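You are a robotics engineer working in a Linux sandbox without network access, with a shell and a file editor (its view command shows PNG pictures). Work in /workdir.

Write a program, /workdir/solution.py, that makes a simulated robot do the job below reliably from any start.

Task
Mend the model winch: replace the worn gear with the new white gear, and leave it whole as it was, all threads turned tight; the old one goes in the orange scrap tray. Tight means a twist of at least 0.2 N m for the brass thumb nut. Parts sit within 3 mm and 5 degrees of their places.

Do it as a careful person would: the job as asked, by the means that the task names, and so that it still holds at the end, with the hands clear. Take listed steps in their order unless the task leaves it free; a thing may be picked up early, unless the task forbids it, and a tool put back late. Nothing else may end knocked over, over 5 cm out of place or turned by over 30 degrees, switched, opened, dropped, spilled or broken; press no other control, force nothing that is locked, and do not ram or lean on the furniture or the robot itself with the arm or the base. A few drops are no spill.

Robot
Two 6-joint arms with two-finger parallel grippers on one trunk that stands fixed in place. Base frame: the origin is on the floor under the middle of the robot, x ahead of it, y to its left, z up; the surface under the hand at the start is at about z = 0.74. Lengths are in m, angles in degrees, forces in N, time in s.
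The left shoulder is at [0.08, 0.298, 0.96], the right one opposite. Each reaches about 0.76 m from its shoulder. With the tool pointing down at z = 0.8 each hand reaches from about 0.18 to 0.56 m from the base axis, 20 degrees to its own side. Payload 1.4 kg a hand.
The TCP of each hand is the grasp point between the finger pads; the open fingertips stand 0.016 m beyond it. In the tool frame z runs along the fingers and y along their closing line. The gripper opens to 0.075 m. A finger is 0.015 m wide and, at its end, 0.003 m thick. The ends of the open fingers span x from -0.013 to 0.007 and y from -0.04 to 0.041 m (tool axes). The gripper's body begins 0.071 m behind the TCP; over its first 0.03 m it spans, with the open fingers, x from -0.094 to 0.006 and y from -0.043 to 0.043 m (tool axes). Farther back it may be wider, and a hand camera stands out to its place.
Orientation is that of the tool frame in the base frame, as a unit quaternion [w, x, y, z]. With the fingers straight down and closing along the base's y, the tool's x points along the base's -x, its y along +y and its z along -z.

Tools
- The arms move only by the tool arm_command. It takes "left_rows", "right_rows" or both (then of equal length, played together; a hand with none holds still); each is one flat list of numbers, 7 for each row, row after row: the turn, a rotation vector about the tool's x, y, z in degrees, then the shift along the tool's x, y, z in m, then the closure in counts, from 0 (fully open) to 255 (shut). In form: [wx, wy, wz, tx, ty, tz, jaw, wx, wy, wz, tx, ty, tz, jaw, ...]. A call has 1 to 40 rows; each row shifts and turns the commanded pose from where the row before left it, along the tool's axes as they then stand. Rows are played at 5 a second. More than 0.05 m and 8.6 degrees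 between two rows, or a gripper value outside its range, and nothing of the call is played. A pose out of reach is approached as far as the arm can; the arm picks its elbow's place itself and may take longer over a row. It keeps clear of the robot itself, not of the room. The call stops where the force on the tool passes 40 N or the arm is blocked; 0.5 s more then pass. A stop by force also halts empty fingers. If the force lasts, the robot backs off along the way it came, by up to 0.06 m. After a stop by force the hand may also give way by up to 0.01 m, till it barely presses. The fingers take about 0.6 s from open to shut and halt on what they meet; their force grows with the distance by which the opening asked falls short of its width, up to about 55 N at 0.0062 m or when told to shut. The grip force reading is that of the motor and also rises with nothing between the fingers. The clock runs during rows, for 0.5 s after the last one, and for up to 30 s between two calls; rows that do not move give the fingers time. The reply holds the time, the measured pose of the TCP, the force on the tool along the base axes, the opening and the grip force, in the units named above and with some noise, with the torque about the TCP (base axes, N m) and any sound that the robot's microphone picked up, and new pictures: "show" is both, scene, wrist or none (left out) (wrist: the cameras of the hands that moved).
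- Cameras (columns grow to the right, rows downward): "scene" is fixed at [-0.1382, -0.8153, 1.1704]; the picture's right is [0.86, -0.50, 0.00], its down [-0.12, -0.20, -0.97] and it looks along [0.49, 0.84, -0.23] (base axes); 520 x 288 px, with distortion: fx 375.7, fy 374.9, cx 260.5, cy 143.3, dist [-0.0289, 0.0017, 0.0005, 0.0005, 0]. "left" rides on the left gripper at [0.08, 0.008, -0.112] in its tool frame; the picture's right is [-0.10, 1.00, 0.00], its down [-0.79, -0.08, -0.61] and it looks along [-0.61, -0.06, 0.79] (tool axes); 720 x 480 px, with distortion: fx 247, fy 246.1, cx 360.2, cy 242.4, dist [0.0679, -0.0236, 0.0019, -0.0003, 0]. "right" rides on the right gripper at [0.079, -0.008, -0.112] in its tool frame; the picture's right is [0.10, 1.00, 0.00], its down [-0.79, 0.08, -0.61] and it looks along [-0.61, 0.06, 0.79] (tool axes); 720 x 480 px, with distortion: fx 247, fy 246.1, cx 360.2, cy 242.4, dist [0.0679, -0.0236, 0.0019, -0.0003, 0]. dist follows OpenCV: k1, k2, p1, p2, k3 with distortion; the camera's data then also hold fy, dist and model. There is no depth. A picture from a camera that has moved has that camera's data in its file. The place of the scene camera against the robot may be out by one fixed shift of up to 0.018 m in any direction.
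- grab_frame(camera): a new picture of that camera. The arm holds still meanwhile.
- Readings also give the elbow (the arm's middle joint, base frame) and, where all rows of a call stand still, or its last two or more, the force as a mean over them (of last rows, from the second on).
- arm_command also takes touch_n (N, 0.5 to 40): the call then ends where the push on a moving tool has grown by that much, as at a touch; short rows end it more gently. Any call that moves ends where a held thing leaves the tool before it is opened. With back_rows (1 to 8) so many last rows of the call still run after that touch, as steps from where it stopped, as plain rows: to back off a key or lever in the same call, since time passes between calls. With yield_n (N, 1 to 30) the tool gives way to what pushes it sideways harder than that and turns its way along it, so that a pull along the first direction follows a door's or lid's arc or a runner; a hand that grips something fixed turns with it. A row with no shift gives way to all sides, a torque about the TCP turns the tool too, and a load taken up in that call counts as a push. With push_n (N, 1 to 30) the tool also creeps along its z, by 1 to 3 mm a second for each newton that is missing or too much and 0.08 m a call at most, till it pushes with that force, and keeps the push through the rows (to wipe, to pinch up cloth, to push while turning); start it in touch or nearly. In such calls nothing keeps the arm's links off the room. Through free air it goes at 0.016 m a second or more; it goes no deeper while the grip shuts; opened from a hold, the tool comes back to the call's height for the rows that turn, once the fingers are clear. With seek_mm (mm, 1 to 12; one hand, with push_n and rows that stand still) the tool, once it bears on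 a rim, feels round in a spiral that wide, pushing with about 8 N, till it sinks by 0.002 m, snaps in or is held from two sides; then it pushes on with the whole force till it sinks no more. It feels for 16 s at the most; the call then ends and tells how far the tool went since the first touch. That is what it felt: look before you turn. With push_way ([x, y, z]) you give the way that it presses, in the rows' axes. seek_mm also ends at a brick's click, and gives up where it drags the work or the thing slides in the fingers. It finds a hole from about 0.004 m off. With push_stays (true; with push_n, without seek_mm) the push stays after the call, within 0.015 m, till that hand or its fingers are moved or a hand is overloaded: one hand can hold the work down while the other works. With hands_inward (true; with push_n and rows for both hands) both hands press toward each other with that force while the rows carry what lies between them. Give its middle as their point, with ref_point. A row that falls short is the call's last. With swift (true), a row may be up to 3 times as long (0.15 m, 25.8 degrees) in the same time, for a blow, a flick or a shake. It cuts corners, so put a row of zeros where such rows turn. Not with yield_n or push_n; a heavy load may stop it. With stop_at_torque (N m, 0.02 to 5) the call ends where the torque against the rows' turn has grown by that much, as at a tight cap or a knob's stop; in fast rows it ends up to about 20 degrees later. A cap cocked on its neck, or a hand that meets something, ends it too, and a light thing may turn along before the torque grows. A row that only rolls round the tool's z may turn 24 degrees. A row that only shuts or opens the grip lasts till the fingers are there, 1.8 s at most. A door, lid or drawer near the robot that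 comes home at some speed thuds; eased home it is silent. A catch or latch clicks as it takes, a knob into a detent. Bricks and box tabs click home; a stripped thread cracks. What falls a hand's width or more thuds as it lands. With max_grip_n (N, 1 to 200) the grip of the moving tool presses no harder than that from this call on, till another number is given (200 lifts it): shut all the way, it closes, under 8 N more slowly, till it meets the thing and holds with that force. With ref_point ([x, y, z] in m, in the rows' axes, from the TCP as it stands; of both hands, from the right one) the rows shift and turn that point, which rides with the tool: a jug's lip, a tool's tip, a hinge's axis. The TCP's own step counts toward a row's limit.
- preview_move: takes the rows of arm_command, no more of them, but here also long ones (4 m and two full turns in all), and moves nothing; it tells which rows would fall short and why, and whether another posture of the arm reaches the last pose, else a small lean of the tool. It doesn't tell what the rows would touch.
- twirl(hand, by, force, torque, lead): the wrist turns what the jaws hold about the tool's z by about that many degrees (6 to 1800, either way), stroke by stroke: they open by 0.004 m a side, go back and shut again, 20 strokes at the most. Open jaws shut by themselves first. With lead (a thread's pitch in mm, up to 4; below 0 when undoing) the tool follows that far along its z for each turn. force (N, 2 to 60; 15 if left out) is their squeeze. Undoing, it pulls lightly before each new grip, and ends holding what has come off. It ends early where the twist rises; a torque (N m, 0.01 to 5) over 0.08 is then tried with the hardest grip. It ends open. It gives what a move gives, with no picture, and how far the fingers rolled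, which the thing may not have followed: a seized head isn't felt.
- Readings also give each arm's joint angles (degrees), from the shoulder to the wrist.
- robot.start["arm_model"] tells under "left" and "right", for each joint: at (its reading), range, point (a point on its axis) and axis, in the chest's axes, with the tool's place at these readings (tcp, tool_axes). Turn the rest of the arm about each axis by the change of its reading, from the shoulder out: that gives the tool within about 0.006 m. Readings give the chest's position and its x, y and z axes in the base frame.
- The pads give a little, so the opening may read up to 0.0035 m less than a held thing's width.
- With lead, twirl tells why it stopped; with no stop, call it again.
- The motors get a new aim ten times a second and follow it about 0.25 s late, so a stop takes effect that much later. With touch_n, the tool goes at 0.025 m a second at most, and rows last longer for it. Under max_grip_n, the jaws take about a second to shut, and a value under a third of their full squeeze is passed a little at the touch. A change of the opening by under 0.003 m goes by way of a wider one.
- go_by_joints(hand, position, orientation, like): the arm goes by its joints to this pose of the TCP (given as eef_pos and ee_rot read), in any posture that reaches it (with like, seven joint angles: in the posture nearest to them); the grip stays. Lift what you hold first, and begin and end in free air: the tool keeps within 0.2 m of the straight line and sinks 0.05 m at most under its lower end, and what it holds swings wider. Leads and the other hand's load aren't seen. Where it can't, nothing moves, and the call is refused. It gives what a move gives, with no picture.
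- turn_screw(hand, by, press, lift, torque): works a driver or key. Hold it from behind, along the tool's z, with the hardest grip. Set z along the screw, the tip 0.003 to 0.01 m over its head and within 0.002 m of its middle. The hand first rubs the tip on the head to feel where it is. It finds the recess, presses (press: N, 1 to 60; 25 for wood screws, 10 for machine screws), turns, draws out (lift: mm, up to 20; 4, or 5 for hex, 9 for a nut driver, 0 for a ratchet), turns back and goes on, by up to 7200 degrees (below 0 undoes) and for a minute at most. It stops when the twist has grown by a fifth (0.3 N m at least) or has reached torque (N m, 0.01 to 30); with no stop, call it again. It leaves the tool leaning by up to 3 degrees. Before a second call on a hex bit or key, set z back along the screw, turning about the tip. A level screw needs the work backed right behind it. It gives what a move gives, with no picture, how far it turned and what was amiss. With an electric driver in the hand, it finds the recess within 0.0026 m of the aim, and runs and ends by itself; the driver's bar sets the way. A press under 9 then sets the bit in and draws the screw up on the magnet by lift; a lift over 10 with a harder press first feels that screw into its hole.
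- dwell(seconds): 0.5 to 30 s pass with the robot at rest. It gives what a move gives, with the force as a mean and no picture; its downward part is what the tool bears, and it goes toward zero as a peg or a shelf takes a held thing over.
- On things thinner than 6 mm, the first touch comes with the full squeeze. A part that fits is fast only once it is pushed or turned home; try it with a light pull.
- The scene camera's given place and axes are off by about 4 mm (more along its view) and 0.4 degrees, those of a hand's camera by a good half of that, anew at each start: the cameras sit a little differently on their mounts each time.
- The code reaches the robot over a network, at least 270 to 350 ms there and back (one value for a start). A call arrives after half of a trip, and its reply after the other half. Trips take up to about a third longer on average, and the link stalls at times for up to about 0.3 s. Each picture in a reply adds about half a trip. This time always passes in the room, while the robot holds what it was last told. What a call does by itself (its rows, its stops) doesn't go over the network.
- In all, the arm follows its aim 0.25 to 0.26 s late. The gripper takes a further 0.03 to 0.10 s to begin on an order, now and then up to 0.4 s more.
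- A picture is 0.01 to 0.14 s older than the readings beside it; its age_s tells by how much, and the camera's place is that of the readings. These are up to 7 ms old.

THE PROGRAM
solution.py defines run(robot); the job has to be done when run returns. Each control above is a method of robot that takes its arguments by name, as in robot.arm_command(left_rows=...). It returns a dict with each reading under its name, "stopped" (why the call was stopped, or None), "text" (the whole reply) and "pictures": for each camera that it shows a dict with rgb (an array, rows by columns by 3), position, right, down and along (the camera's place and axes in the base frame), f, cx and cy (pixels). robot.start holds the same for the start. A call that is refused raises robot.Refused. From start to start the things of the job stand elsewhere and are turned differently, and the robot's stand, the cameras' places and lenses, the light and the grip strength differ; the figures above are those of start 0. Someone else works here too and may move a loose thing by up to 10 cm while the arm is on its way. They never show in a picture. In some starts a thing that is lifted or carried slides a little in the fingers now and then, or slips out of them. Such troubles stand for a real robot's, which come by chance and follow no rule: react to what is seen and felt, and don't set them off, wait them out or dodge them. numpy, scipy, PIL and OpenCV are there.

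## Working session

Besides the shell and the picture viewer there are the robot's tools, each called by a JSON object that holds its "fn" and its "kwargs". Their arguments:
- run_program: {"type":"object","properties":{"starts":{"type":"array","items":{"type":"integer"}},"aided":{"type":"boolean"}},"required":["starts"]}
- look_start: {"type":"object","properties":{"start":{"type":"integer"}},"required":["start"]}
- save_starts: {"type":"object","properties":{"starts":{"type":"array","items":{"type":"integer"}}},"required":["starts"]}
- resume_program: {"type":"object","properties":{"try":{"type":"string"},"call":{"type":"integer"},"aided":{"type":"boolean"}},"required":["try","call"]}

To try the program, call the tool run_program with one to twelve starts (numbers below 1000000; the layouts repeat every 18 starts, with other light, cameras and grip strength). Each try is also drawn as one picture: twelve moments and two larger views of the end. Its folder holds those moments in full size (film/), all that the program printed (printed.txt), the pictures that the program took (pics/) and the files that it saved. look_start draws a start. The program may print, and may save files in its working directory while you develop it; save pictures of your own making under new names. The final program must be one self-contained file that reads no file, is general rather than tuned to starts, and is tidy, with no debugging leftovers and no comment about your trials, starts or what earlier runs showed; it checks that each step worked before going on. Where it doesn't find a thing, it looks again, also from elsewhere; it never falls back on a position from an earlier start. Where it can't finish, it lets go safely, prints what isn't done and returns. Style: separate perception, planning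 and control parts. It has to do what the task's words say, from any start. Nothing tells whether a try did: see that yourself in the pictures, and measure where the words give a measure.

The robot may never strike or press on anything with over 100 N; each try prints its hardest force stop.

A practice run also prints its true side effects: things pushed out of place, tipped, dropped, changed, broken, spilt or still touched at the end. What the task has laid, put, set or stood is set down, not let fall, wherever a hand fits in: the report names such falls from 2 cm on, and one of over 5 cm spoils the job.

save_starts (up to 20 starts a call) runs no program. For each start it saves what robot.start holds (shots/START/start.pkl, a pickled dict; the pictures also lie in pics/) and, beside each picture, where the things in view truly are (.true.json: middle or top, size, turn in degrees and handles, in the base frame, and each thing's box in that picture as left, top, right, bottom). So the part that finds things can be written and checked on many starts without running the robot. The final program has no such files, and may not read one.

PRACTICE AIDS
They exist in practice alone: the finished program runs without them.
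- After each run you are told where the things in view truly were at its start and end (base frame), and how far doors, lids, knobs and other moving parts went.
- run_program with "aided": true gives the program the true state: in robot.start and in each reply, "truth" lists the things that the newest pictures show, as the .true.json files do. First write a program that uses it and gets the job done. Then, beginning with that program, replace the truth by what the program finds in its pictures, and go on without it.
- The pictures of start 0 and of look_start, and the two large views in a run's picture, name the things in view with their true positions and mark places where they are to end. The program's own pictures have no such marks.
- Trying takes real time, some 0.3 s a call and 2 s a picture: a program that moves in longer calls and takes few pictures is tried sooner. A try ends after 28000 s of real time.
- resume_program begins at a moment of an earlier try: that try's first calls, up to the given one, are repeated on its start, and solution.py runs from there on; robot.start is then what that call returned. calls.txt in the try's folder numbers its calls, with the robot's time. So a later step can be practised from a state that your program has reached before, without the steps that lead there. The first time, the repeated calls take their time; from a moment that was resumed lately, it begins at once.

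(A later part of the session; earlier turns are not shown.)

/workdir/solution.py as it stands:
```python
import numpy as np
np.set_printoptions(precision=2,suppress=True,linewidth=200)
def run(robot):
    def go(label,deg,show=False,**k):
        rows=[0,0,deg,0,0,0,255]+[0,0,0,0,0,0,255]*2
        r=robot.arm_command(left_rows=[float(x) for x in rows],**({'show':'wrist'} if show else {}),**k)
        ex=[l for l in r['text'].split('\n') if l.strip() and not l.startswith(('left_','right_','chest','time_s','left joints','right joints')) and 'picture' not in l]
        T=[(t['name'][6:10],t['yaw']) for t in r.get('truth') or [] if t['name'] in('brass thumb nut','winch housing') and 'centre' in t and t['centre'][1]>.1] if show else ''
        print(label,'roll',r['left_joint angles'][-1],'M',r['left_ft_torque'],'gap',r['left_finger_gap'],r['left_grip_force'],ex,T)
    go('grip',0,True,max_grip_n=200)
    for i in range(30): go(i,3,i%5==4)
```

```bash
cd /workdir; ls; wc -l src/*.py; cat mk.sh; cat src/a_head.py
```

```text
an1.py
an2.py
an3.py
an4.py
an5.py
an6.py
an7.py
an8.py
an9.py
ba0.py
ba1.py
crop.py
fing.py
g0.pkl
g1.pkl
init.pkl
lib0.py
mk.sh
mont.py
o1.txt
o2.txt
old
ov.py
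pics
pics.py
plot.py
poses002.pkl
poses004_start11.pkl
poses004_start8.pkl
runs
shots
solution.py
src
start0
t1.py
t_col.py
t_held.py
t_init.py
t_parts.py
t_plan.py
tr1.py
v
vis0.py
vis1.py
  113 src/a_head.py
  325 src/b_picture.py
  106 src/c_winch.py
  302 src/c_xparts.py
  253 src/d_plan.py
   45 src/dev_log.py
   94 src/dev_trace.py
  200 src/e_arm.py
  329 src/f_skills.py
  108 src/g_job.py
 1875 total
#!/bin/bash
cd /workdir/src; cat [a-g]_*.py ${1:+dev_log.py $@} > ../solution.py
"""Replace the worn gear of the model winch with the new white gear.

All places are given in the board frame: its origin lies on the repair board in the
middle of the winch's cradle, y runs along the bearing bar toward the motor, z is up.
Every hand picture is matched to a model of the winch and its board, which tells
where the fingers truly are; the motor readings only bridge the way between pictures.
"""
from contextlib import suppress

import cv2
import numpy as np
from scipy.spatial.transform import Rotation

MM = 0.001
HANDS = ("left", "right")

# ======================================================================================
# Poses
# ======================================================================================

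X, Y, Z = np.eye(3)
POINTING_DOWN = np.diag([-1.0, 1.0, -1.0])


def unit(v):
    return v / (np.linalg.norm(v, axis=-1, keepdims=True) + 1e-12)


def turn(axis, degrees):
    return Rotation.from_rotvec(np.radians(degrees) * np.asarray(axis, float)).as_matrix()


def turn_of(matrix):
    """The rotation vector of a rotation matrix, in degrees."""
    return np.degrees(Rotation.from_matrix(matrix).as_rotvec())


def pose(position=(0, 0, 0), rotation=None):
    result = np.eye(4)
    result[:3, 3] = position
    if rotation is not None:
        result[:3, :3] = rotation
    return result


def inverse(p):
    return pose(-p[:3, :3].T @ p[:3, 3], p[:3, :3].T)


def apply(p, points):
    return np.asarray(points, float) @ p[:3, :3].T + p[:3, 3]


def shifted(p, shift):
    return pose(p[:3, 3] + shift, p[:3, :3])


def raised(p, height):
    return shifted(p, height * Z)


def upright(p):
    return pose(p[:3, 3], turn(Z, yaw_of(p)))


def turned_about(p, point, axis, degrees):
    rotation = turn(axis, degrees)
    return pose(point + rotation @ (p[:3, 3] - point), rotation @ p[:3, :3])


def yaw_of(p):
    return np.degrees(np.arctan2(p[1, 0] - p[0, 1], p[0, 0] + p[1, 1]))


def tilt_of(p):
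    return np.degrees(np.arccos(np.clip(p[2, 2], -1, 1)))


def wrapped(degrees, period=360):
    return (degrees + period / 2) % period - period / 2


def read_pose(reply, hand):
    w, x, y, z = reply[hand + "_ee_rot"]
    return pose(reply[hand + "_eef_pos"], Rotation.from_quat([x, y, z, w]).as_matrix())


def offset_between(a, b):
    """Turn (degrees) and shift that take pose a to pose b."""
    return np.r_[turn_of(b[:3, :3] @ a[:3, :3].T), b[:3, 3] - a[:3, 3]]


def offset_by(p, offset):
    return pose(p[:3, 3] + offset[3:], turn(offset[:3], 1) @ p[:3, :3])


def pose_distance(a, b):
    """Distance between poses (or stacks of them), where a degree counts as a millimetre."""
    cosine = ((a[..., :3, :3] * b[..., :3, :3]).sum((-1, -2)) - 1) / 2
    return np.linalg.norm(a[..., :3, 3] - b[..., :3, 3], axis=-1) + np.degrees(np.arccos(np.clip(cosine, -1, 1))) * MM


def steps_between(a, b, step, swing):
    """Poses on the straight way from a to b, without a, no more than step and swing apart."""
    offset = offset_between(a, b)
    count = int(max(1, np.ceil(np.linalg.norm(offset[3:]) / step), np.ceil(np.linalg.norm(offset[:3]) / swing)))
    return [offset_by(a, offset * k / count) for k in range(1, count + 1)]


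def grid(*spans):
    return np.stack(np.meshgrid(*spans, indexing="ij"), -1).reshape(-1, len(spans))
```

```bash
cd /workdir; cat src/e_arm.py
```

```text
# ======================================================================================
# Control: one arm
# ======================================================================================

FULL_GAP = 75 * MM
MOST_LEAD = np.array([5, 5, 5, 12 * MM, 12 * MM, 12 * MM])
# Tolerances: sideways, in height, and in degrees.
ROUGH, FINE = np.array([(2 * MM, 2.5 * MM, 3), (1.2 * MM, 1.4 * MM, 2)])


class Trouble(Exception):
    """A step could not be finished."""


class ErrorMap:
    """Relates a hand's readings to its true poses, by blending what pictures have shown."""

    def __init__(self, wrist):
        self.wrist = np.r_[wrist, 1]
        self.reads, self.trues = np.zeros((2, 0, 4, 4))
        self.heading = np.eye(3)

    def learn(self, read, true):
        kept = pose_distance(self.trues, true) > 25 * MM
        self.reads, self.trues = (np.concatenate([old[kept][-30:], [new]])
                                  for old, new in ((self.reads, read), (self.trues, true)))
        reads, trues = ((poses @ self.wrist)[:, :2] for poses in (self.reads, self.trues))
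        moments = (reads - reads.mean(0)).T @ (trues - trues.mean(0))
        self.heading = turn(Z, yaw_of(moments + 0.005 * (read[:3, :3] @ true[:3, :3].T)[:2, :2]))

    def convert(self, given, sources, targets, heading):
        weights = (pose_distance(sources, given) + 5 * MM) ** -3
        weights[-1] *= 3
        weights /= weights.sum()
        wrists = (targets @ self.wrist)[:, :3] + ((given - sources) @ self.wrist)[:, :3] @ heading.T
        u, _, v = np.linalg.svd(np.einsum("n,nij,nkj->ik", weights, targets[:, :3, :3], sources[:, :3, :3]))
        rotation = u @ v @ given[:3, :3]
        return pose(weights @ wrists - rotation @ self.wrist[:3], rotation)

    def doubt(self, true):
        return min(0.07 * pose_distance(self.trues, true).min(), 20 * MM)

    def reading_for(self, true):
        return self.convert(true, self.trues, self.reads, self.heading)

    def true_for(self, reading):
        return self.convert(reading, self.reads, self.trues, self.heading.T)


class Arm:
    """Moves one hand to true poses in the board frame."""

    def __init__(self, robot, hand):
        self.robot, self.hand = robot, hand
        self.reply = robot.start
        self.chain = Chain(robot.start, hand)
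        self.errors = ErrorMap(self.chain.wrist)
        self.mount = None                # the camera's pose on the tool
        self.aim = self.read             # the commanded pose
        self.goal = None                 # the true pose that it is meant to give
        self.sag = np.zeros(6)           # by what the command has to lead the reading everywhere
        self.trim = np.zeros(6)          # and by what more, against friction, just here
        self.jaw = 0
        self.parked = False
        self.part, self.grip = None, None   # what it holds, and the tool's pose in that part's frame

    @property
    def read(self):
        return read_pose(self.reply, self.hand)

    @property
    def tool(self):
        return self.errors.true_for(self.read)

    @property
    def planned(self):
        return self.tool if self.goal is None else self.goal

    @property
    def gap(self):
        return self.reply[self.hand + "_finger_gap"]

    def pull(self):
        """The force with which the tool is held down."""
        return -self.reply[self.hand + "_ft_force"][2]

    def twist(self):
        """The torque on the tool about the upright."""
        return self.reply[self.hand + "_ft_torque"][2]

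    def load(self):
        return None if self.part is None else load_points(self.part, self.grip)

    def shoulder(self):
        return self.errors.true_for(pose(self.chain.points[0], self.read[:3, :3]))[:3, 3]

    def postures(self, tools):
        return self.chain.solve([self.errors.reading_for(tool) for tool in tools])

    def rows_through(self, aims, longest):
        rows, at = [], self.aim
        for aim in aims:
            for step in steps_between(at, aim, longest * 0.045, longest * 8.5):
                local = inverse(at) @ step
                rows.append([*turn_of(local[:3, :3]), *local[:3, 3], self.jaw])
                at = step
        return rows

    def play(self, aims, gap=None, rest=0, show=False, **options):
        """Set the jaws, then lead the command through the aims. Tells whether nothing stopped it."""
        if gap is not None:
            self.jaw = float(np.clip(255 * (1 - gap / FULL_GAP), 0, 255))
        still = [[0, 0, 0, 0, 0, 0, self.jaw]]
        rows = still * (gap is not None) + self.rows_through(aims, 3 if options.get("swift") else 1) + still * rest
        stopped = short = False
        while rows and not stopped:
            flat, rows = [float(x) for row in rows[:40] for x in row], rows[40:]
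            shown = {"show": "wrist"} if show and not rows else {}
            try:
                self.reply = self.robot.arm_command(**{self.hand + "_rows": flat}, **shown, **options)
            except self.robot.Refused as refusal:
                raise Trouble(f"a move of the {self.hand} arm was refused ({refusal})") from None
            stopped, short = bool(self.reply["stopped"]), short or "out of reach" in self.reply["text"]
        if stopped or short:
            self.aim, self.goal, self.trim = self.read, None, np.zeros(6)
        elif aims:
            self.aim = aims[-1]
        if self.part is not None and aims:
            if stopped:
                self.play([], gap=0, rest=2)
            if not self.grips(self.part):
                part = self.let_go()
                part.place[2, 3], part.lost = 0, True
                raise Trouble(f"the {part.name} slipped out of the fingers")
        return not stopped

    def grips(self, part):
        return abs(self.gap + 1 * MM - part.width) < 5 * MM

    def let_go(self):
        """Note that the hand is empty. Gives the part that it held."""
        part, self.part = self.part, None
        part.place = upright(self.tool @ inverse(self.grip))
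        return part

    def move(self, *targets, step=0.03, swing=8.0, **how):
        """Go straight through the true poses."""
        aims, at = [], self.planned
        for target in targets:
            for there in steps_between(at, target, step, swing):
                self.trim = self.trim * np.exp(-pose_distance(at, there) / (40 * MM))
                aims.append(offset_by(self.errors.reading_for(there), self.sag + self.trim))
                at = there
        self.goal = at
        return self.play(aims, **how)

    def correct(self, goal, down=None, wiggle=0.0, **how):
        """Lead the command on by most of what the hand lacks to a true pose nearby; in height by down, if given."""
        self.goal, wanted = goal, self.errors.reading_for(goal)
        step = 0.7 * offset_between(self.read, wanted)
        if down is None:
            self.sag += 0.15 * (offset_between(self.read, self.aim) - self.sag)
        else:
            step[5] = -down
        lead = np.clip(offset_between(wanted, offset_by(self.aim, step)), -MOST_LEAD, MOST_LEAD)
        self.trim = lead - self.sag
        aim = offset_by(wanted, lead)
        return self.play(wiggled(aim, wiggle, self.part) if wiggle else [aim], **how)

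    def misses(self, goal):
        """How far the fingertips, or the held part's holes, are off: sideways, in height, and in degrees."""
        points = [PINCH] if self.part is None else apply(inverse(self.grip), np.outer(self.part.pins, Y))
        tool = self.tool
        miss = apply(goal, points) - apply(tool, points)
        return np.array([np.hypot(*miss[:, :2].T).max(), np.abs(miss[:, 2]).max(),
                         np.linalg.norm(offset_between(tool, goal)[:3])])

    def near(self, goal, tolerance):
        return (self.misses(goal) < tolerance).all()

    def lean(self, depth, **how):
        """Drop all corrections and aim that far under where the tool is."""
        self.trim = np.zeros(6)
        return self.move(raised(self.tool, -depth), **how)

    def settle(self, goal, tolerance, tries=5):
        """Correct until the readings agree with a true pose nearby."""
        for _ in range(tries):
            if self.near(goal, 0.8 * tolerance) or not self.correct(goal):
                break

    def picture(self):
        if self.hand not in self.reply.get("pictures", {}):
            self.reply = {**self.reply, **self.robot.grab_frame(camera=self.hand)}
        picture = Picture(self.reply, self.hand)
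        if self.mount is not None:
            cover_gripper(picture, self.mount)
        return picture
```

```bash
cd /workdir; cat src/f_skills.py
```

```text
# ======================================================================================
# Control: looking, carrying and fitting
# ======================================================================================

CARRY_GRIP = 30
SURPRISE = 9 * MM
PARKING = {"left": (0.2, 0.4, 1.0), "right": (0.2, -0.4, 1.0)}
LOOKOUTS = ((0.30, 0.16, 0), (0.33, 0.16, -35), (0.33, 0.22, 35))
SWEEP = np.array([(65, -30, 0), (65, 110, 0), (-60, 170, 0), (-100, 0, 0), (-60, -170, 0), (65, -150, 0),
                  (-160, -90, 0), (-160, 90, 0), (0, 270, 0), (0, -270, 0)]) * MM


class Worker:
    """Works on the scene with one arm at a time."""

    def __init__(self, robot):
        self.scene = Scene()
        self.arms = [Arm(robot, hand) for hand in HANDS]
        self.views = {}

    def get_bearings(self):
        """Find the cameras' seats on the hands, then the board; from other places if need be."""
        for lookout in (None, *LOOKOUTS):
            board = None
            for arm, side in zip(self.arms, (1, -1)):
                if lookout is not None:
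                    x, y, yaw = lookout
                    arm.play([pose((x, side * y, 1.0), turn(Z, side * yaw) @ POINTING_DOWN)], gap=FULL_GAP, rest=1)
                arm.mount, share = find_mount(arm.picture())
                picture = arm.picture()
                if share > 0.5 and self.scene.discover(picture, arm.read @ arm.mount):
                    self.learn(arm, picture)
                    board = arm.read @ inverse(arm.tool)
            if board is not None:
                for arm in self.arms:
                    if arm.hand not in self.views:
                        arm.errors.learn(arm.read, inverse(board) @ arm.read)
                return
        raise Trouble("the winch is not in sight")

    def learn(self, arm, picture):
        arm.errors.learn(arm.read, picture.camera @ inverse(arm.mount))
        self.views[arm.hand] = picture

    def look(self, arm):
        """Learn from a picture where the hand and its load truly are. A surprise has to show twice."""
        part, last = arm.part, arm.tool
        if part is not None:
            part.place = last @ inverse(arm.grip)
        for _ in range(3):
            picture, expected = arm.picture(), arm.tool
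            wrist = apply(expected, arm.chain.wrist)
            guesses = [expected] + [turned_about(expected, wrist, axis, 4) for axis in (X, -X, Y, -Y)]
            self.scene.locate(picture, [guess @ arm.mount for guess in guesses])
            tool = picture.camera @ inverse(arm.mount)
            if min(pose_distance(tool, expected), pose_distance(tool, last)) < SURPRISE:
                break
            last = tool
            arm.play([], rest=2, show=True)
        if picture.located:
            self.learn(arm, picture)
        if part is not None:
            part.place = measure_held(picture, part, tool @ inverse(arm.grip), tool)
            arm.grip = inverse(part.place) @ tool
        return picture

    def find(self, part):
        """Look for a loose part: where it was, where pictures hint at it, then all over the board and beside it."""
        arms = [arm for arm in self.arms if arm.part is not None] or self.arms
        points = [(1, point) for point in SWEEP] + ([] if part.place is None else [(-1, part.place[:3, 3])])
        pictures, followed = list(self.views.values()), []
        while points and len(followed) < 20:
            leads = [lead[:3, 3] for picture in pictures for lead in self.scene.leads(picture, part)]
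            points = sorted(points + [(2 * (off_board(lead) > 0), lead) for lead in leads], key=lambda entry: entry[0])
            point, pictures = points.pop(0)[1], []
            if all(np.linalg.norm(point - other) > 25 * MM for other in followed):
                followed.append(point)
                arm, tool = plan_view_of(arms, self.scene, point)
                if arm is not None:
                    pictures = [self.travel(arm, tool, gap=FULL_GAP if arm.part is None else None)]
                    if self.scene.sight(pictures[0], part):
                        return
        raise Trouble(f"the {part.name} is not to be found")

    def cross(self, arm, target, **how):
        """Rise clear of all things and go over them to above the target."""
        start, *way = plan_way(arm, self.scene, target)
        if start[2, 3] > arm.tool[2, 3] + 2 * MM:
            arm.move(start, step=0.012)
            arm.settle(start, 2 * ROUGH, tries=2)
        if not arm.move(*way, **how):
            raise Trouble(f"the {arm.hand} arm was stopped on its way")

    def park(self, arm):
        if not arm.parked:
            self.cross(arm, arm.errors.true_for(pose(PARKING[arm.hand], POINTING_DOWN)))
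            arm.parked = True

    def travel(self, arm, target, gap=None):
        """Go to above the target, with the other arm out of the way, and look."""
        for other in self.arms:
            if other is not arm:
                self.park(other)
        arm.parked = False
        self.cross(arm, target, gap=gap, rest=1, show=True)
        return self.look(arm)

    def align(self, arm, goal, tolerance, watch=None):
        """Bring the tool to goal(), which may change with each picture. Tells whether it is seen to be near enough."""
        if arm.goal is None or pose_distance(arm.goal, goal()) > 5 * MM:
            arm.move(goal(), step=0.012)
        for _ in range(4):
            arm.settle(goal(), tolerance)
            picture = self.look(arm)
            seen = watch is not None and self.scene.measure(picture, watch)
            if arm.near(goal(), tolerance):
                break
        return (picture.located or seen) and arm.near(goal(), 2 * tolerance)

    def reach_for(self, part, places):
        """Bring open fingers round a part, so that it can go to one of the places. Gives the arm."""
        for _ in range(5):
            plan = plan_grip(self.arms, self.scene, part, places)
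            if plan is None:
                raise Trouble(f"the {part.name} is out of reach")
            arm, stance = plan
            expected, grip = part.place, inverse(part.place) @ stance

            def at(lift):
                return lambda: raised(holding(part, part.place, grip, stance), lift)

            picture = self.travel(arm, stance, gap=opening_for(part))
            if not part.mounted and not self.scene.sight(picture, part):
                self.find(part)
            elif np.linalg.norm((part.place - expected)[:3, 3]) < 6 * MM:
                hovering = self.align(arm, at(part.height - part.tip_height + 6 * MM), ROUGH, part)
                if hovering and (part.seen or part.mounted):
                    arm.move(at(2 * MM)(), step=0.008)
                    if self.align(arm, at(0), FINE, part):
                        return arm
        raise Trouble(f"the fingers do not get round the {part.name}")

    def take(self, part, places):
        """Grip a part and lift it, off its pins if it is on any. Gives the arm."""
        arm = self.reach_for(part, places)
        arm.play([], gap=0, max_grip_n=CARRY_GRIP)
        if not arm.grips(part):
            raise Trouble(f"the fingers missed the {part.name}")
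        arm.lean(3 * MM, rest=1, show=True)
        self.scene.measure(self.look(arm), part)
        start = arm.tool
        arm.part, arm.grip = part, inverse(part.place) @ start
        mounted, part.mounted = part.mounted, False
        if mounted:
            arm.move(raised(start, 12 * MM), step=0.004, rest=2)
            if arm.pull() > 4:
                arm.move(start, step=0.004)
                self.open_up(arm).mounted = True
                raise Trouble(f"the {part.name} does not come off")
        top = raised(start, (part.pin_top - part.place[2, 3] if mounted else 0) + 14 * MM)
        arm.move(top, step=0.006)
        arm.settle(top, 2 * ROUGH, tries=3)
        self.look(arm)
        return arm

    def lower(self, arm, goal, wiggles):
        """Lower the held part to goal() with a light push, wiggling it if it hangs. Gives the height that it lacks."""
        arm.move(raised(goal(), -2 * MM), step=0.004, rest=1, show=True)
        for wiggle in (0, *wiggles):
            self.look(arm)
            if (arm.tool - goal())[2, 3] < 1.2 * MM:
                break
            arm.correct(goal(), down=2 * MM, wiggle=wiggle, rest=1, show=True)
        else:
            self.look(arm)
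        return (arm.tool - goal())[2, 3]

    def open_up(self, arm):
        """Ease off, open the fingers and draw them up off the part. Gives the part."""
        arm.lean(0)
        here, part = arm.tool, arm.let_go()
        arm.play([], gap=opening_for(part))
        arm.move(raised(here, part.height - part.tip_height + 14 * MM), step=0.008, rest=1, show=True)
        return part

    def set_down(self, arm, places, into=None):
        """Carry the held part to one of places(), which may lie in a container, and set it down there."""
        part, scene = arm.part, self.scene
        for _ in range(5):
            _, place, stance = plan_release(arm, scene, part, arm.grip, places())
            if stance is None:
                raise Trouble(f"no place for the {part.name} is in reach")

            def at(lift):
                return lambda: raised(holding(part, place, arm.grip, stance), lift)

            near = [other for other in scene.parts if not (other is part or other.mounted or other.lost)
                    and np.linalg.norm((other.place - place)[:3, 3]) < 0.2]
            if scene.review(self.travel(arm, stance), near):
                if into is not None and not into.seen:
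                    self.find(into)
                    continue
                self.align(arm, at(24 * MM), ROUGH)
                if scene.review(self.look(arm), near):
                    break
        else:
            raise Trouble(f"the place for the {part.name} does not stay clear")
        if self.lower(arm, at(0), (0, 0)) > 5 * MM:
            raise Trouble(f"the {part.name} does not get down")
        self.open_up(arm)
        part.place[2, 3] = place[2, 3]
        if not scene.measure(self.look(arm), part):
            self.find(part)

    def feel_onto_pins(self, arm, at):
        """Creep down onto the pins, steered by pictures; where the part bears on them, rub it about there."""
        part = arm.part

        def clearance():
            return apply(part.place, np.outer(part.pins, Y))[:, 2].max() - part.pin_top

        def step(down, wiggle=0.0):
            arm.correct(at(part.place[2, 3])(), down=down, wiggle=wiggle, show=True)
            return self.look(arm)

        for _ in range(12):
            true = arm.near(at(part.place[2, 3])(), (0.7 * MM, np.inf, 1.2))
            if clearance() < (3 * MM if true else 1 * MM):
                break
            step(1.6 * MM if true or clearance() > 5 * MM else 0.3 * MM)
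        for down, wiggle in np.array([(2, 0), (2, 0), (2, 0), (2, 0), (0, 1.5), (0, 2.5), (0, 3.5), (0, 4.5)]) * MM:
            picture = step(down, wiggle)
            if clearance() < -2.5 * MM:
                return True
            if wiggle and self.scene.measure(picture, part, raised(part.place, -clearance())):
                arm.grip = inverse(part.place) @ arm.tool
        return False

    def thread(self, arm):
        """Lead the held part onto its pins and down to where it comes to rest."""
        part, scene = arm.part, self.scene
        rest = scene.seat(part)[2, 3]
        stance = plan_release(arm, scene, part, arm.grip, [scene.seat(part)])[2]
        if stance is None:
            raise Trouble(f"the place of the {part.name} is out of reach")

        def at(foot):
            return lambda: holding(part, scene.seat(part, foot), arm.grip, stance)

        self.travel(arm, stance)
        if not any(self.align(arm, at(part.pin_top + 9 * MM), ROUGH) and self.feel_onto_pins(arm, at) for _ in range(3)):
            raise Trouble(f"the {part.name} does not go onto its pins")
        if self.lower(arm, at(rest), (2 * MM, 3 * MM)) > 3 * MM:
            raise Trouble(f"the {part.name} hangs on its pins")
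        self.open_up(arm)
        part.mounted, part.place = True, scene.seat(part)
        if not scene.measure(self.look(arm), part):
            part.mounted, part.lost = False, True
            self.find(part)
        if not part.mounted or abs(part.place[2, 3] - rest) > 2 * MM:
            raise Trouble(f"the {part.name} does not sit right")

    def free_hands(self):
        """Set down what a hand holds, at a free place or else right below it, and open the fingers."""
        for arm in self.arms:
            part = arm.part
            try:
                if part is not None:
                    self.set_down(arm, lambda: free_places(self.scene, part))
            except Trouble:
                if arm.part is not None:
                    arm.move(raised(arm.tool, TABLE - part.place[2, 3]), step=0.005, touch_n=8)
                    self.open_up(arm).lost = True
            if arm.jaw == 255:
                arm.play([], gap=arm.gap + 19 * MM)


class NutTurner:
    """Turns a nut about its stud, stroke by stroke. way is 1 to undo it and -1 to do it up."""

    def __init__(self, worker, nut, way):
        plan = plan_strokes(worker.arms, nut.place)
        if plan is None:
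            raise Trouble(f"the {nut.name} is out of reach")
        self.worker, self.nut, self.way = worker, nut, way
        self.arm, self.tilt, *ends = plan
        self.first, self.last = ends[::way]
        self.yaw, self.turns = self.first, 0.0
        self.pace = 14 if self.tilt == 0 else 8
        worker.travel(self.arm, self.at(self.first), gap=opening_for(nut))
        worker.align(self.arm, lambda: self.at(self.first, nut.height), ROUGH, nut)

    @property
    def rise(self):
        return self.nut.place[2, 3] - NUT_SEAT

    def at(self, yaw, lift=0.0):
        return pinch_pose(self.nut.place[:3, 3] + (self.nut.tip_height + lift) * Z, yaw, self.tilt)

    def arc(self, yaw, pace):
        return np.linspace(self.yaw, yaw, int(abs(yaw - self.yaw) / pace) + 2)[1:]

    def wind_back(self):
        """Open the fingers, go back to the start of a stroke, and see how high the nut stands."""
        if self.yaw != self.first:
            self.arm.move(*(self.at(yaw, 4 * MM) for yaw in self.arc(self.first, 1.5 * self.pace)),
                          gap=opening_for(self.nut), swing=25, swift=True)
        self.yaw = self.first
        if not self.worker.align(self.arm, lambda: self.at(self.first), 1.5 * FINE, self.nut):
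            raise Trouble(f"the fingers do not get round the {self.nut.name}")

    def stroke(self, grip, push=0.0, pace=None, **stops):
        """Grip and turn. Tells whether the stroke went through to its end."""
        start, pace = self.yaw, pace or self.pace
        done = self.arm.move(*(self.at(yaw, (yaw - start) / 360 * THREAD_PITCH - push) for yaw in self.arc(self.last, pace)),
                             gap=0, max_grip_n=grip, swing=25, swift=pace > 8, **stops)
        if not self.arm.grips(self.nut):
            raise Trouble(f"the fingers slid off the {self.nut.name}")
        middle = (self.first + self.last) / 2
        self.yaw = middle + wrapped(yaw_of(self.arm.tool @ pose(rotation=POINTING_DOWN)) - middle)
        self.turns += abs(self.yaw - start) / 360
        rise = np.clip(self.rise + (self.yaw - start) / 360 * THREAD_PITCH, 0, THREAD_LENGTH)
        self.nut.place = self.worker.scene.seat(self.nut, NUT_SEAT + rise)
        return done

    def leave(self):
        self.arm.move(self.at(self.yaw, self.nut.height + 10 * MM), gap=opening_for(self.nut), step=0.008)
```

```bash
cd /workdir; cat src/g_job.py; cat src/dev_trace.py; cat src/dev_log.py
```

```text
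# ======================================================================================
# The job
# ======================================================================================

ATTEMPTS = 4
LIGHT_GRIP, HARD_GRIP = 14, 40
SNUG_TWIST, TIGHT_TWIST = 0.1, 0.3


def move_aside(worker, part):
    worker.set_down(worker.take(part, free_places(worker.scene, part)), lambda: free_places(worker.scene, part))


def lay_aside(worker, part):
    if part.mounted:
        move_aside(worker, part)


def unscrew(worker, nut):
    turner = NutTurner(worker, nut, 1)
    turner.wind_back()
    needed = (THREAD_LENGTH - turner.rise) / THREAD_PITCH + 0.5
    while turner.turns < needed or turner.rise < THREAD_LENGTH - 1 * MM:
        if turner.turns > 12:
            raise Trouble(f"the {nut.name} does not rise")
        turner.stroke(HARD_GRIP)
        turner.wind_back()
    turner.leave()


def take_off_nut(worker, nut):
    if nut.mounted:
        unscrew(worker, nut)
    lay_aside(worker, nut)


def scrap(worker, gear):
    scene = worker.scene
    if gear.mounted or not scene.in_tray(gear.place):
        worker.set_down(worker.take(gear, tray_places(scene)), lambda: tray_places(scene), scene.tray)
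    if not scene.in_tray(gear.place):
        raise Trouble(f"the {gear.name} missed the tray")


def fit(worker, part):
    seat = worker.scene.seat(part)
    if not part.mounted or part.place[2, 3] > seat[2, 3] + 2 * MM:
        if plan_grip(worker.arms, worker.scene, part, [seat]) is None:
            move_aside(worker, part)
        worker.thread(worker.take(part, [seat]))


def screw_down(worker, nut):
    turner = NutTurner(worker, nut, -1)
    while True:
        turner.wind_back()
        if turner.turns > 12:
            raise Trouble(f"the {nut.name} does not go down")
        if not turner.stroke(LIGHT_GRIP, push=2 * MM, stop_at_torque=SNUG_TWIST) and turner.rise < 1.5 * MM:
            break
    turner.wind_back()
    turner.stroke(HARD_GRIP, pace=1.0, stop_at_torque=TIGHT_TWIST)
    turner.leave()


def put_on_nut(worker, nut):
    fit(worker, nut)
    screw_down(worker, nut)


def steps_of(scene):
    return [("find the {}", Worker.find, scene.white), ("find the {}", Worker.find, scene.tray),
            *(("take off the {}", take_off_nut, nut) for nut in scene.nuts),
            ("lift off the {}", lay_aside, scene.bar), ("lift off the {}", lay_aside, scene.drum),
            ("put the {} in the tray", scrap, scene.worn),
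            *(("fit the {}", fit, part) for part in (scene.white, scene.drum, scene.bar)),
            *(("screw the {} tight", put_on_nut, nut) for nut in scene.nuts)]


def see_through(worker, step, part):
    """Do a step. After a mishap free the hands, find what was lost and begin the step anew."""
    for attempts_left in reversed(range(ATTEMPTS)):
        try:
            for lost in [other for other in worker.scene.parts if other.lost]:
                worker.find(lost)
            return step(worker, part)
        except Trouble as trouble:
            worker.free_hands()
            if not attempts_left:
                raise
            print(f"Once more, as {trouble}.")


def run(robot):
    worker = Worker(robot)
    steps = steps_of(worker.scene)
    try:
        worker.get_bearings()
        while steps:
            see_through(worker, *steps[0][1:])
            steps.pop(0)
        print("Done: the winch is whole, with the white gear in it, and the worn gear lies in the tray.")
    except Trouble as trouble:
        print(f"Stopped, as {trouble}. Not done:", "; ".join(words.format(part.name) for words, _, part in steps))
    for arm in worker.arms:
        if len(arm.errors.reads):
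            with suppress(Trouble):
                worker.park(arm)

import time as _time, traceback as _tb
RESUME=None  # (folder, step index)
_T={'f':None,'r':None,'d':0,'t':0}
TRUE_NAME={'first thumb nut':'brass thumb nut','second thumb nut':'brass thumb nut','drum':'winch drum','scrap tray':'orange scrap tray'}
def tyaw(t): return yaw_of(t@pose(rotation=POINTING_DOWN))
def tr(*a):
    _T['f'].write('%d %.0fs %s%s\n'%(_T['r'].n,_T['t'],' '*_T['d'],' '.join(str(x) for x in a)));_T['f'].flush()
def mm(p): return '(%.1f %.1f %.1f)'%tuple(p[:3,3]*1e3) if p is not None else None
def _wrap(cls,name,enter=None,leave=None):
    f=getattr(cls,name)
    def g(s,*a,**k):
        if enter: tr(name,enter(s,*a,**k))
        _T['d']+=bool(enter)
        try: out=f(s,*a,**k)
        except Trouble as t:
            if not getattr(t,'told',0): t.told=1;tr('TROUBLE',t);print('TROUBLE',_T['r'].n,t)
            raise
        finally: _T['d']-=bool(enter)
        if leave: tr('=',name,leave(s,out,*a,**k))
        return out
    setattr(cls,name,g)
def _tru(arm,part):
    T=arm.reply.get('truth') or []
    for t in T:
        if t['name']=='winch repair board' and 'centre' in t: _T['O']=np.array([t['centre'][0]+.04,t['centre'][1],.753])
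    c=[((np.array(t['centre'])-_T['O']-part.height/2*Z)*1e3,t) for t in T if t['name']==TRUE_NAME.get(part.name,part.name) and 'centre' in t and 'O' in _T]
    if not c or part.place is None: return ''
    c,t=min(c,key=lambda c:np.linalg.norm(c[0]-part.place[:3,3]*1e3));return 'true(%.0f %.0f %.0f y%.0f t%.0f)'%(*c,t['yaw'],t['tilt'])
def _st(arm):
    t=arm.tool;r=arm.reply
    return '%s %s y%.0f t%.0f gap %.1f F%s M%.2f'%(arm.hand[0],mm(t),tyaw(t),180-tilt_of(t),arm.gap*1e3,r[arm.hand+'_ft_force'],arm.twist())
def _pt(arm,part): return '%s %s y%.1f t%.1f %s'%(part.name[:6],mm(part.place),yaw_of(part.place),tilt_of(part.place),_tru(arm,part)) if part.place is not None else part.name+' ?'
_lc=locate_camera
def locate_camera(p,*a):
    c,f=_lc(p,*a);p.fit=f;return c,f
_fe=fit_edges
def fit_edges(p,*a):
    f=_fe(p,*a);p.last=f;return f
_T['mp']=['','']
_mp=match_part
def match_part(p,*a):
    o=_mp(p,*a);_T['mp']=_T['mp'][-1:]+['%d/%d'%(p.last.matched,p.last.expected)];return o
_look=Worker.look
def look(s,arm):
    b=arm.tool;p=_look(s,arm);_T['arm']=arm;_T['t']=arm.reply['time_s']
    _T['r'].note('look',p.camera@inverse(arm.mount),arm.mount,arm.hand,{q.name:(q.place,q.mounted) for q in s.scene.parts},s.scene.housing,arm.part and arm.part.name,arm.grip)
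    o=offset_between(b,arm.tool)
    tr('look',_st(arm),'fit %d/%d'%(p.fit.matched,p.fit.expected),'' if p.located else 'UNLOCATED','jump %.1fmm %.1fd'%(np.linalg.norm(o[3:])*1e3,np.linalg.norm(o[:3])),*([_pt(arm,arm.part),'%s %s'%(*_T['mp'][-2:],)] if arm.part else []))
    return p
Worker.look=look
_play=Arm.play
def play(s,aims,*a,**k):
    try: return _play(s,aims,*a,**k)
    finally:
        _T['t']=s.reply['time_s'];e=[x for x in extra(s.reply) if x.strip() and 'picture' not in x]
        if e: tr('REPLY',_st(s),' | '.join(e)[:300])
Arm.play=play
_wrap(Scene,'measure',leave=lambda s,o,p,part,g=None:('%s %s %d/%d'%(o,_pt(_T['arm'],part),p.last.matched,p.last.expected)))
_wrap(Worker,'find',lambda s,p:p.name)
_wrap(Worker,'park',leave=None)
_wrap(Worker,'travel',lambda s,a,t,**k:'%s %s y%.0f t%.0f'%(a.hand,mm(t),tyaw(t),180-tilt_of(t)))
_wrap(Worker,'align',leave=lambda s,o,a,g,t,w=None:'%s of %s'%(a.misses(g())*[1e3,1e3,1],t*[1e3,1e3,1]))
_wrap(Worker,'take',lambda s,p,pl:p.name)
_wrap(Worker,'lower',lambda s,a,g,w:mm(g()),lambda s,o,a,*_:'lacks %.1f %s'%(o*1e3,_st(a)))
_wrap(Worker,'feel_onto_pins',lambda s,a,at:mm(s.scene.seat(a.part)),lambda s,o,*_:o)
_wrap(Worker,'free_hands',lambda s:'')
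_wrap(Worker,'set_down',lambda s,a,*_:a.part.name)
_wrap(Worker,'thread',lambda s,a,*_:a.part.name)
_wrap(NutTurner,'__init__',lambda s,w,n,way:'%s %d'%(n.name,way),lambda s,o,*_:'%s tilt %d %d..%d'%(s.arm.hand,s.tilt,s.first,s.last))
_wrap(NutTurner,'stroke',leave=lambda s,o,*a,**k:'%s turns %.2f rise %.1f %s'%(o,s.turns,s.rise*1e3,_st(s.arm)))
import copy as _cp
def _state(w):
    return _cp.deepcopy(dict(housing=w.scene.housing,parts=[p.__dict__ for p in w.scene.parts],
        arms=[{k:(v.__dict__ if k=='errors' else _pack({x:y for x,y in v.items() if x!='pictures'}) if k=='reply' else v) for k,v in a.__dict__.items() if k not in('robot','chain')} for a in w.arms]))
def _restore(w,st):
    w.scene.housing=st['housing']
    for p,d in zip(w.scene.parts,st['parts']): p.__dict__.update(d)
    for a,d in zip(w.arms,st['arms']): a.errors.__dict__.update(d.pop('errors'));a.__dict__.update(d)
_see=see_through
_T['k']=0
def see_through(w,step,part):
    k=_T['k'];_T['k']+=1
    if RESUME and k<RESUME[1]: return
    if RESUME and k==RESUME[1]:
        n=[e for e in stream('/workdir/runs/'+RESUME[0]) if e[0]=='note' and e[2]=='state' and e[3]==k][0];_restore(w,n[4]);_T['r'].n=n[1]
        while _T['r'].k<n[1]: _T['r'].put('call','skipped',{},{});_T['r'].k+=1
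    _T['r'].note('state',k,_state(w));tr('STEP',k,step.__name__,part.name);_see(w,step,part)
_run=run
def run(robot):
    robot=Logged(robot,(RESUME[0],0) if RESUME else None);robot.k=0;_T['r']=robot;_T['f']=open('trace.txt','w');t0=_time.time()
    if RESUME: Worker.get_bearings=lambda s:None
    try: _run(robot)
    finally: robot.dump();print('calls',robot.n,'robot time',_T['t'],'real %.0f cpu %.0f'%(_time.time()-t0,_time.process_time()))
import pickle as _pk, os as _os
np.set_printoptions(precision=2,suppress=True,linewidth=200)
def _pack(r):
    r=dict(r)
    if r.get('pictures'): r['pictures']={k:({**v,'rgb':cv2.imencode('.png',np.asarray(v['rgb']),[cv2.IMWRITE_PNG_COMPRESSION,1])[1].tobytes()} if not isinstance(v['rgb'],bytes) else v) for k,v in r['pictures'].items()}
    return r
def unpack(r):
    r=dict(r)
    if r.get('pictures'): r['pictures']={k:({**v,'rgb':cv2.imdecode(np.frombuffer(v['rgb'],np.uint8),1)} if isinstance(v['rgb'],bytes) else v) for k,v in r['pictures'].items()}
    return r
def stream(folder):
    with open(folder+'/log.pkl','rb') as f:
        while True:
            try: e=_pk.load(f)
            except (EOFError,_pk.UnpicklingError): return
            if isinstance(e[0],list):
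                for x in e[0]: yield ('call',)+x
                for n in e[1]: yield ('note',)+n
            else: yield e
def load(folder):
    E=list(stream(folder));return [e[1:] for e in E if e[0]=='call'],[e[1:] for e in E if e[0]=='note']
class Logged:
    def __init__(s,robot,replay=None,out='log.pkl'):
        s.r=robot;s.Refused=robot.Refused;s.n=0;s.upto=0;s.start=robot.start
        if replay:
            s.old=(e for e in stream('/workdir/runs/'+replay[0]) if e[0]=='call');s.upto=replay[1];s.start=unpack(next(s.old)[3])
        s.f=open(out,'wb');s.put('call','start',{},_pack(s.start))
    def put(s,*e): _pk.dump(e,s.f);s.f.flush()
    @property
    def live(s): return s.n>=s.upto
    def __getattr__(s,n):
        def g(**k):
            if s.n<s.upto:
                _,name,args,r=next(s.old)
                if name!=n or args.keys()!=k.keys() or any(np.shape(args[x])!=np.shape(k[x]) for x in k): print('REPLAY DIFFERS',s.n+1,name,n)
                k=args
            else: r=getattr(s.r,n)(**k)
            s.n+=1;s.put('call',n,k,_pack(r));return unpack(r)
        return g
    def note(s,*a): s.put('note',s.n,*a)
    def dump(s): s.f.close()
def extra(r): return [l for l in r['text'].split('\n') if not l.startswith(('left_','right_','chest','time_s','left joints','right joints'))]
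def truth(r,name):
    T=r.get('truth') or []
    return [(t['centre'],t.get('yaw'),t.get('tilt')) for t in T if t['name']==name and 'centre' in t]
```

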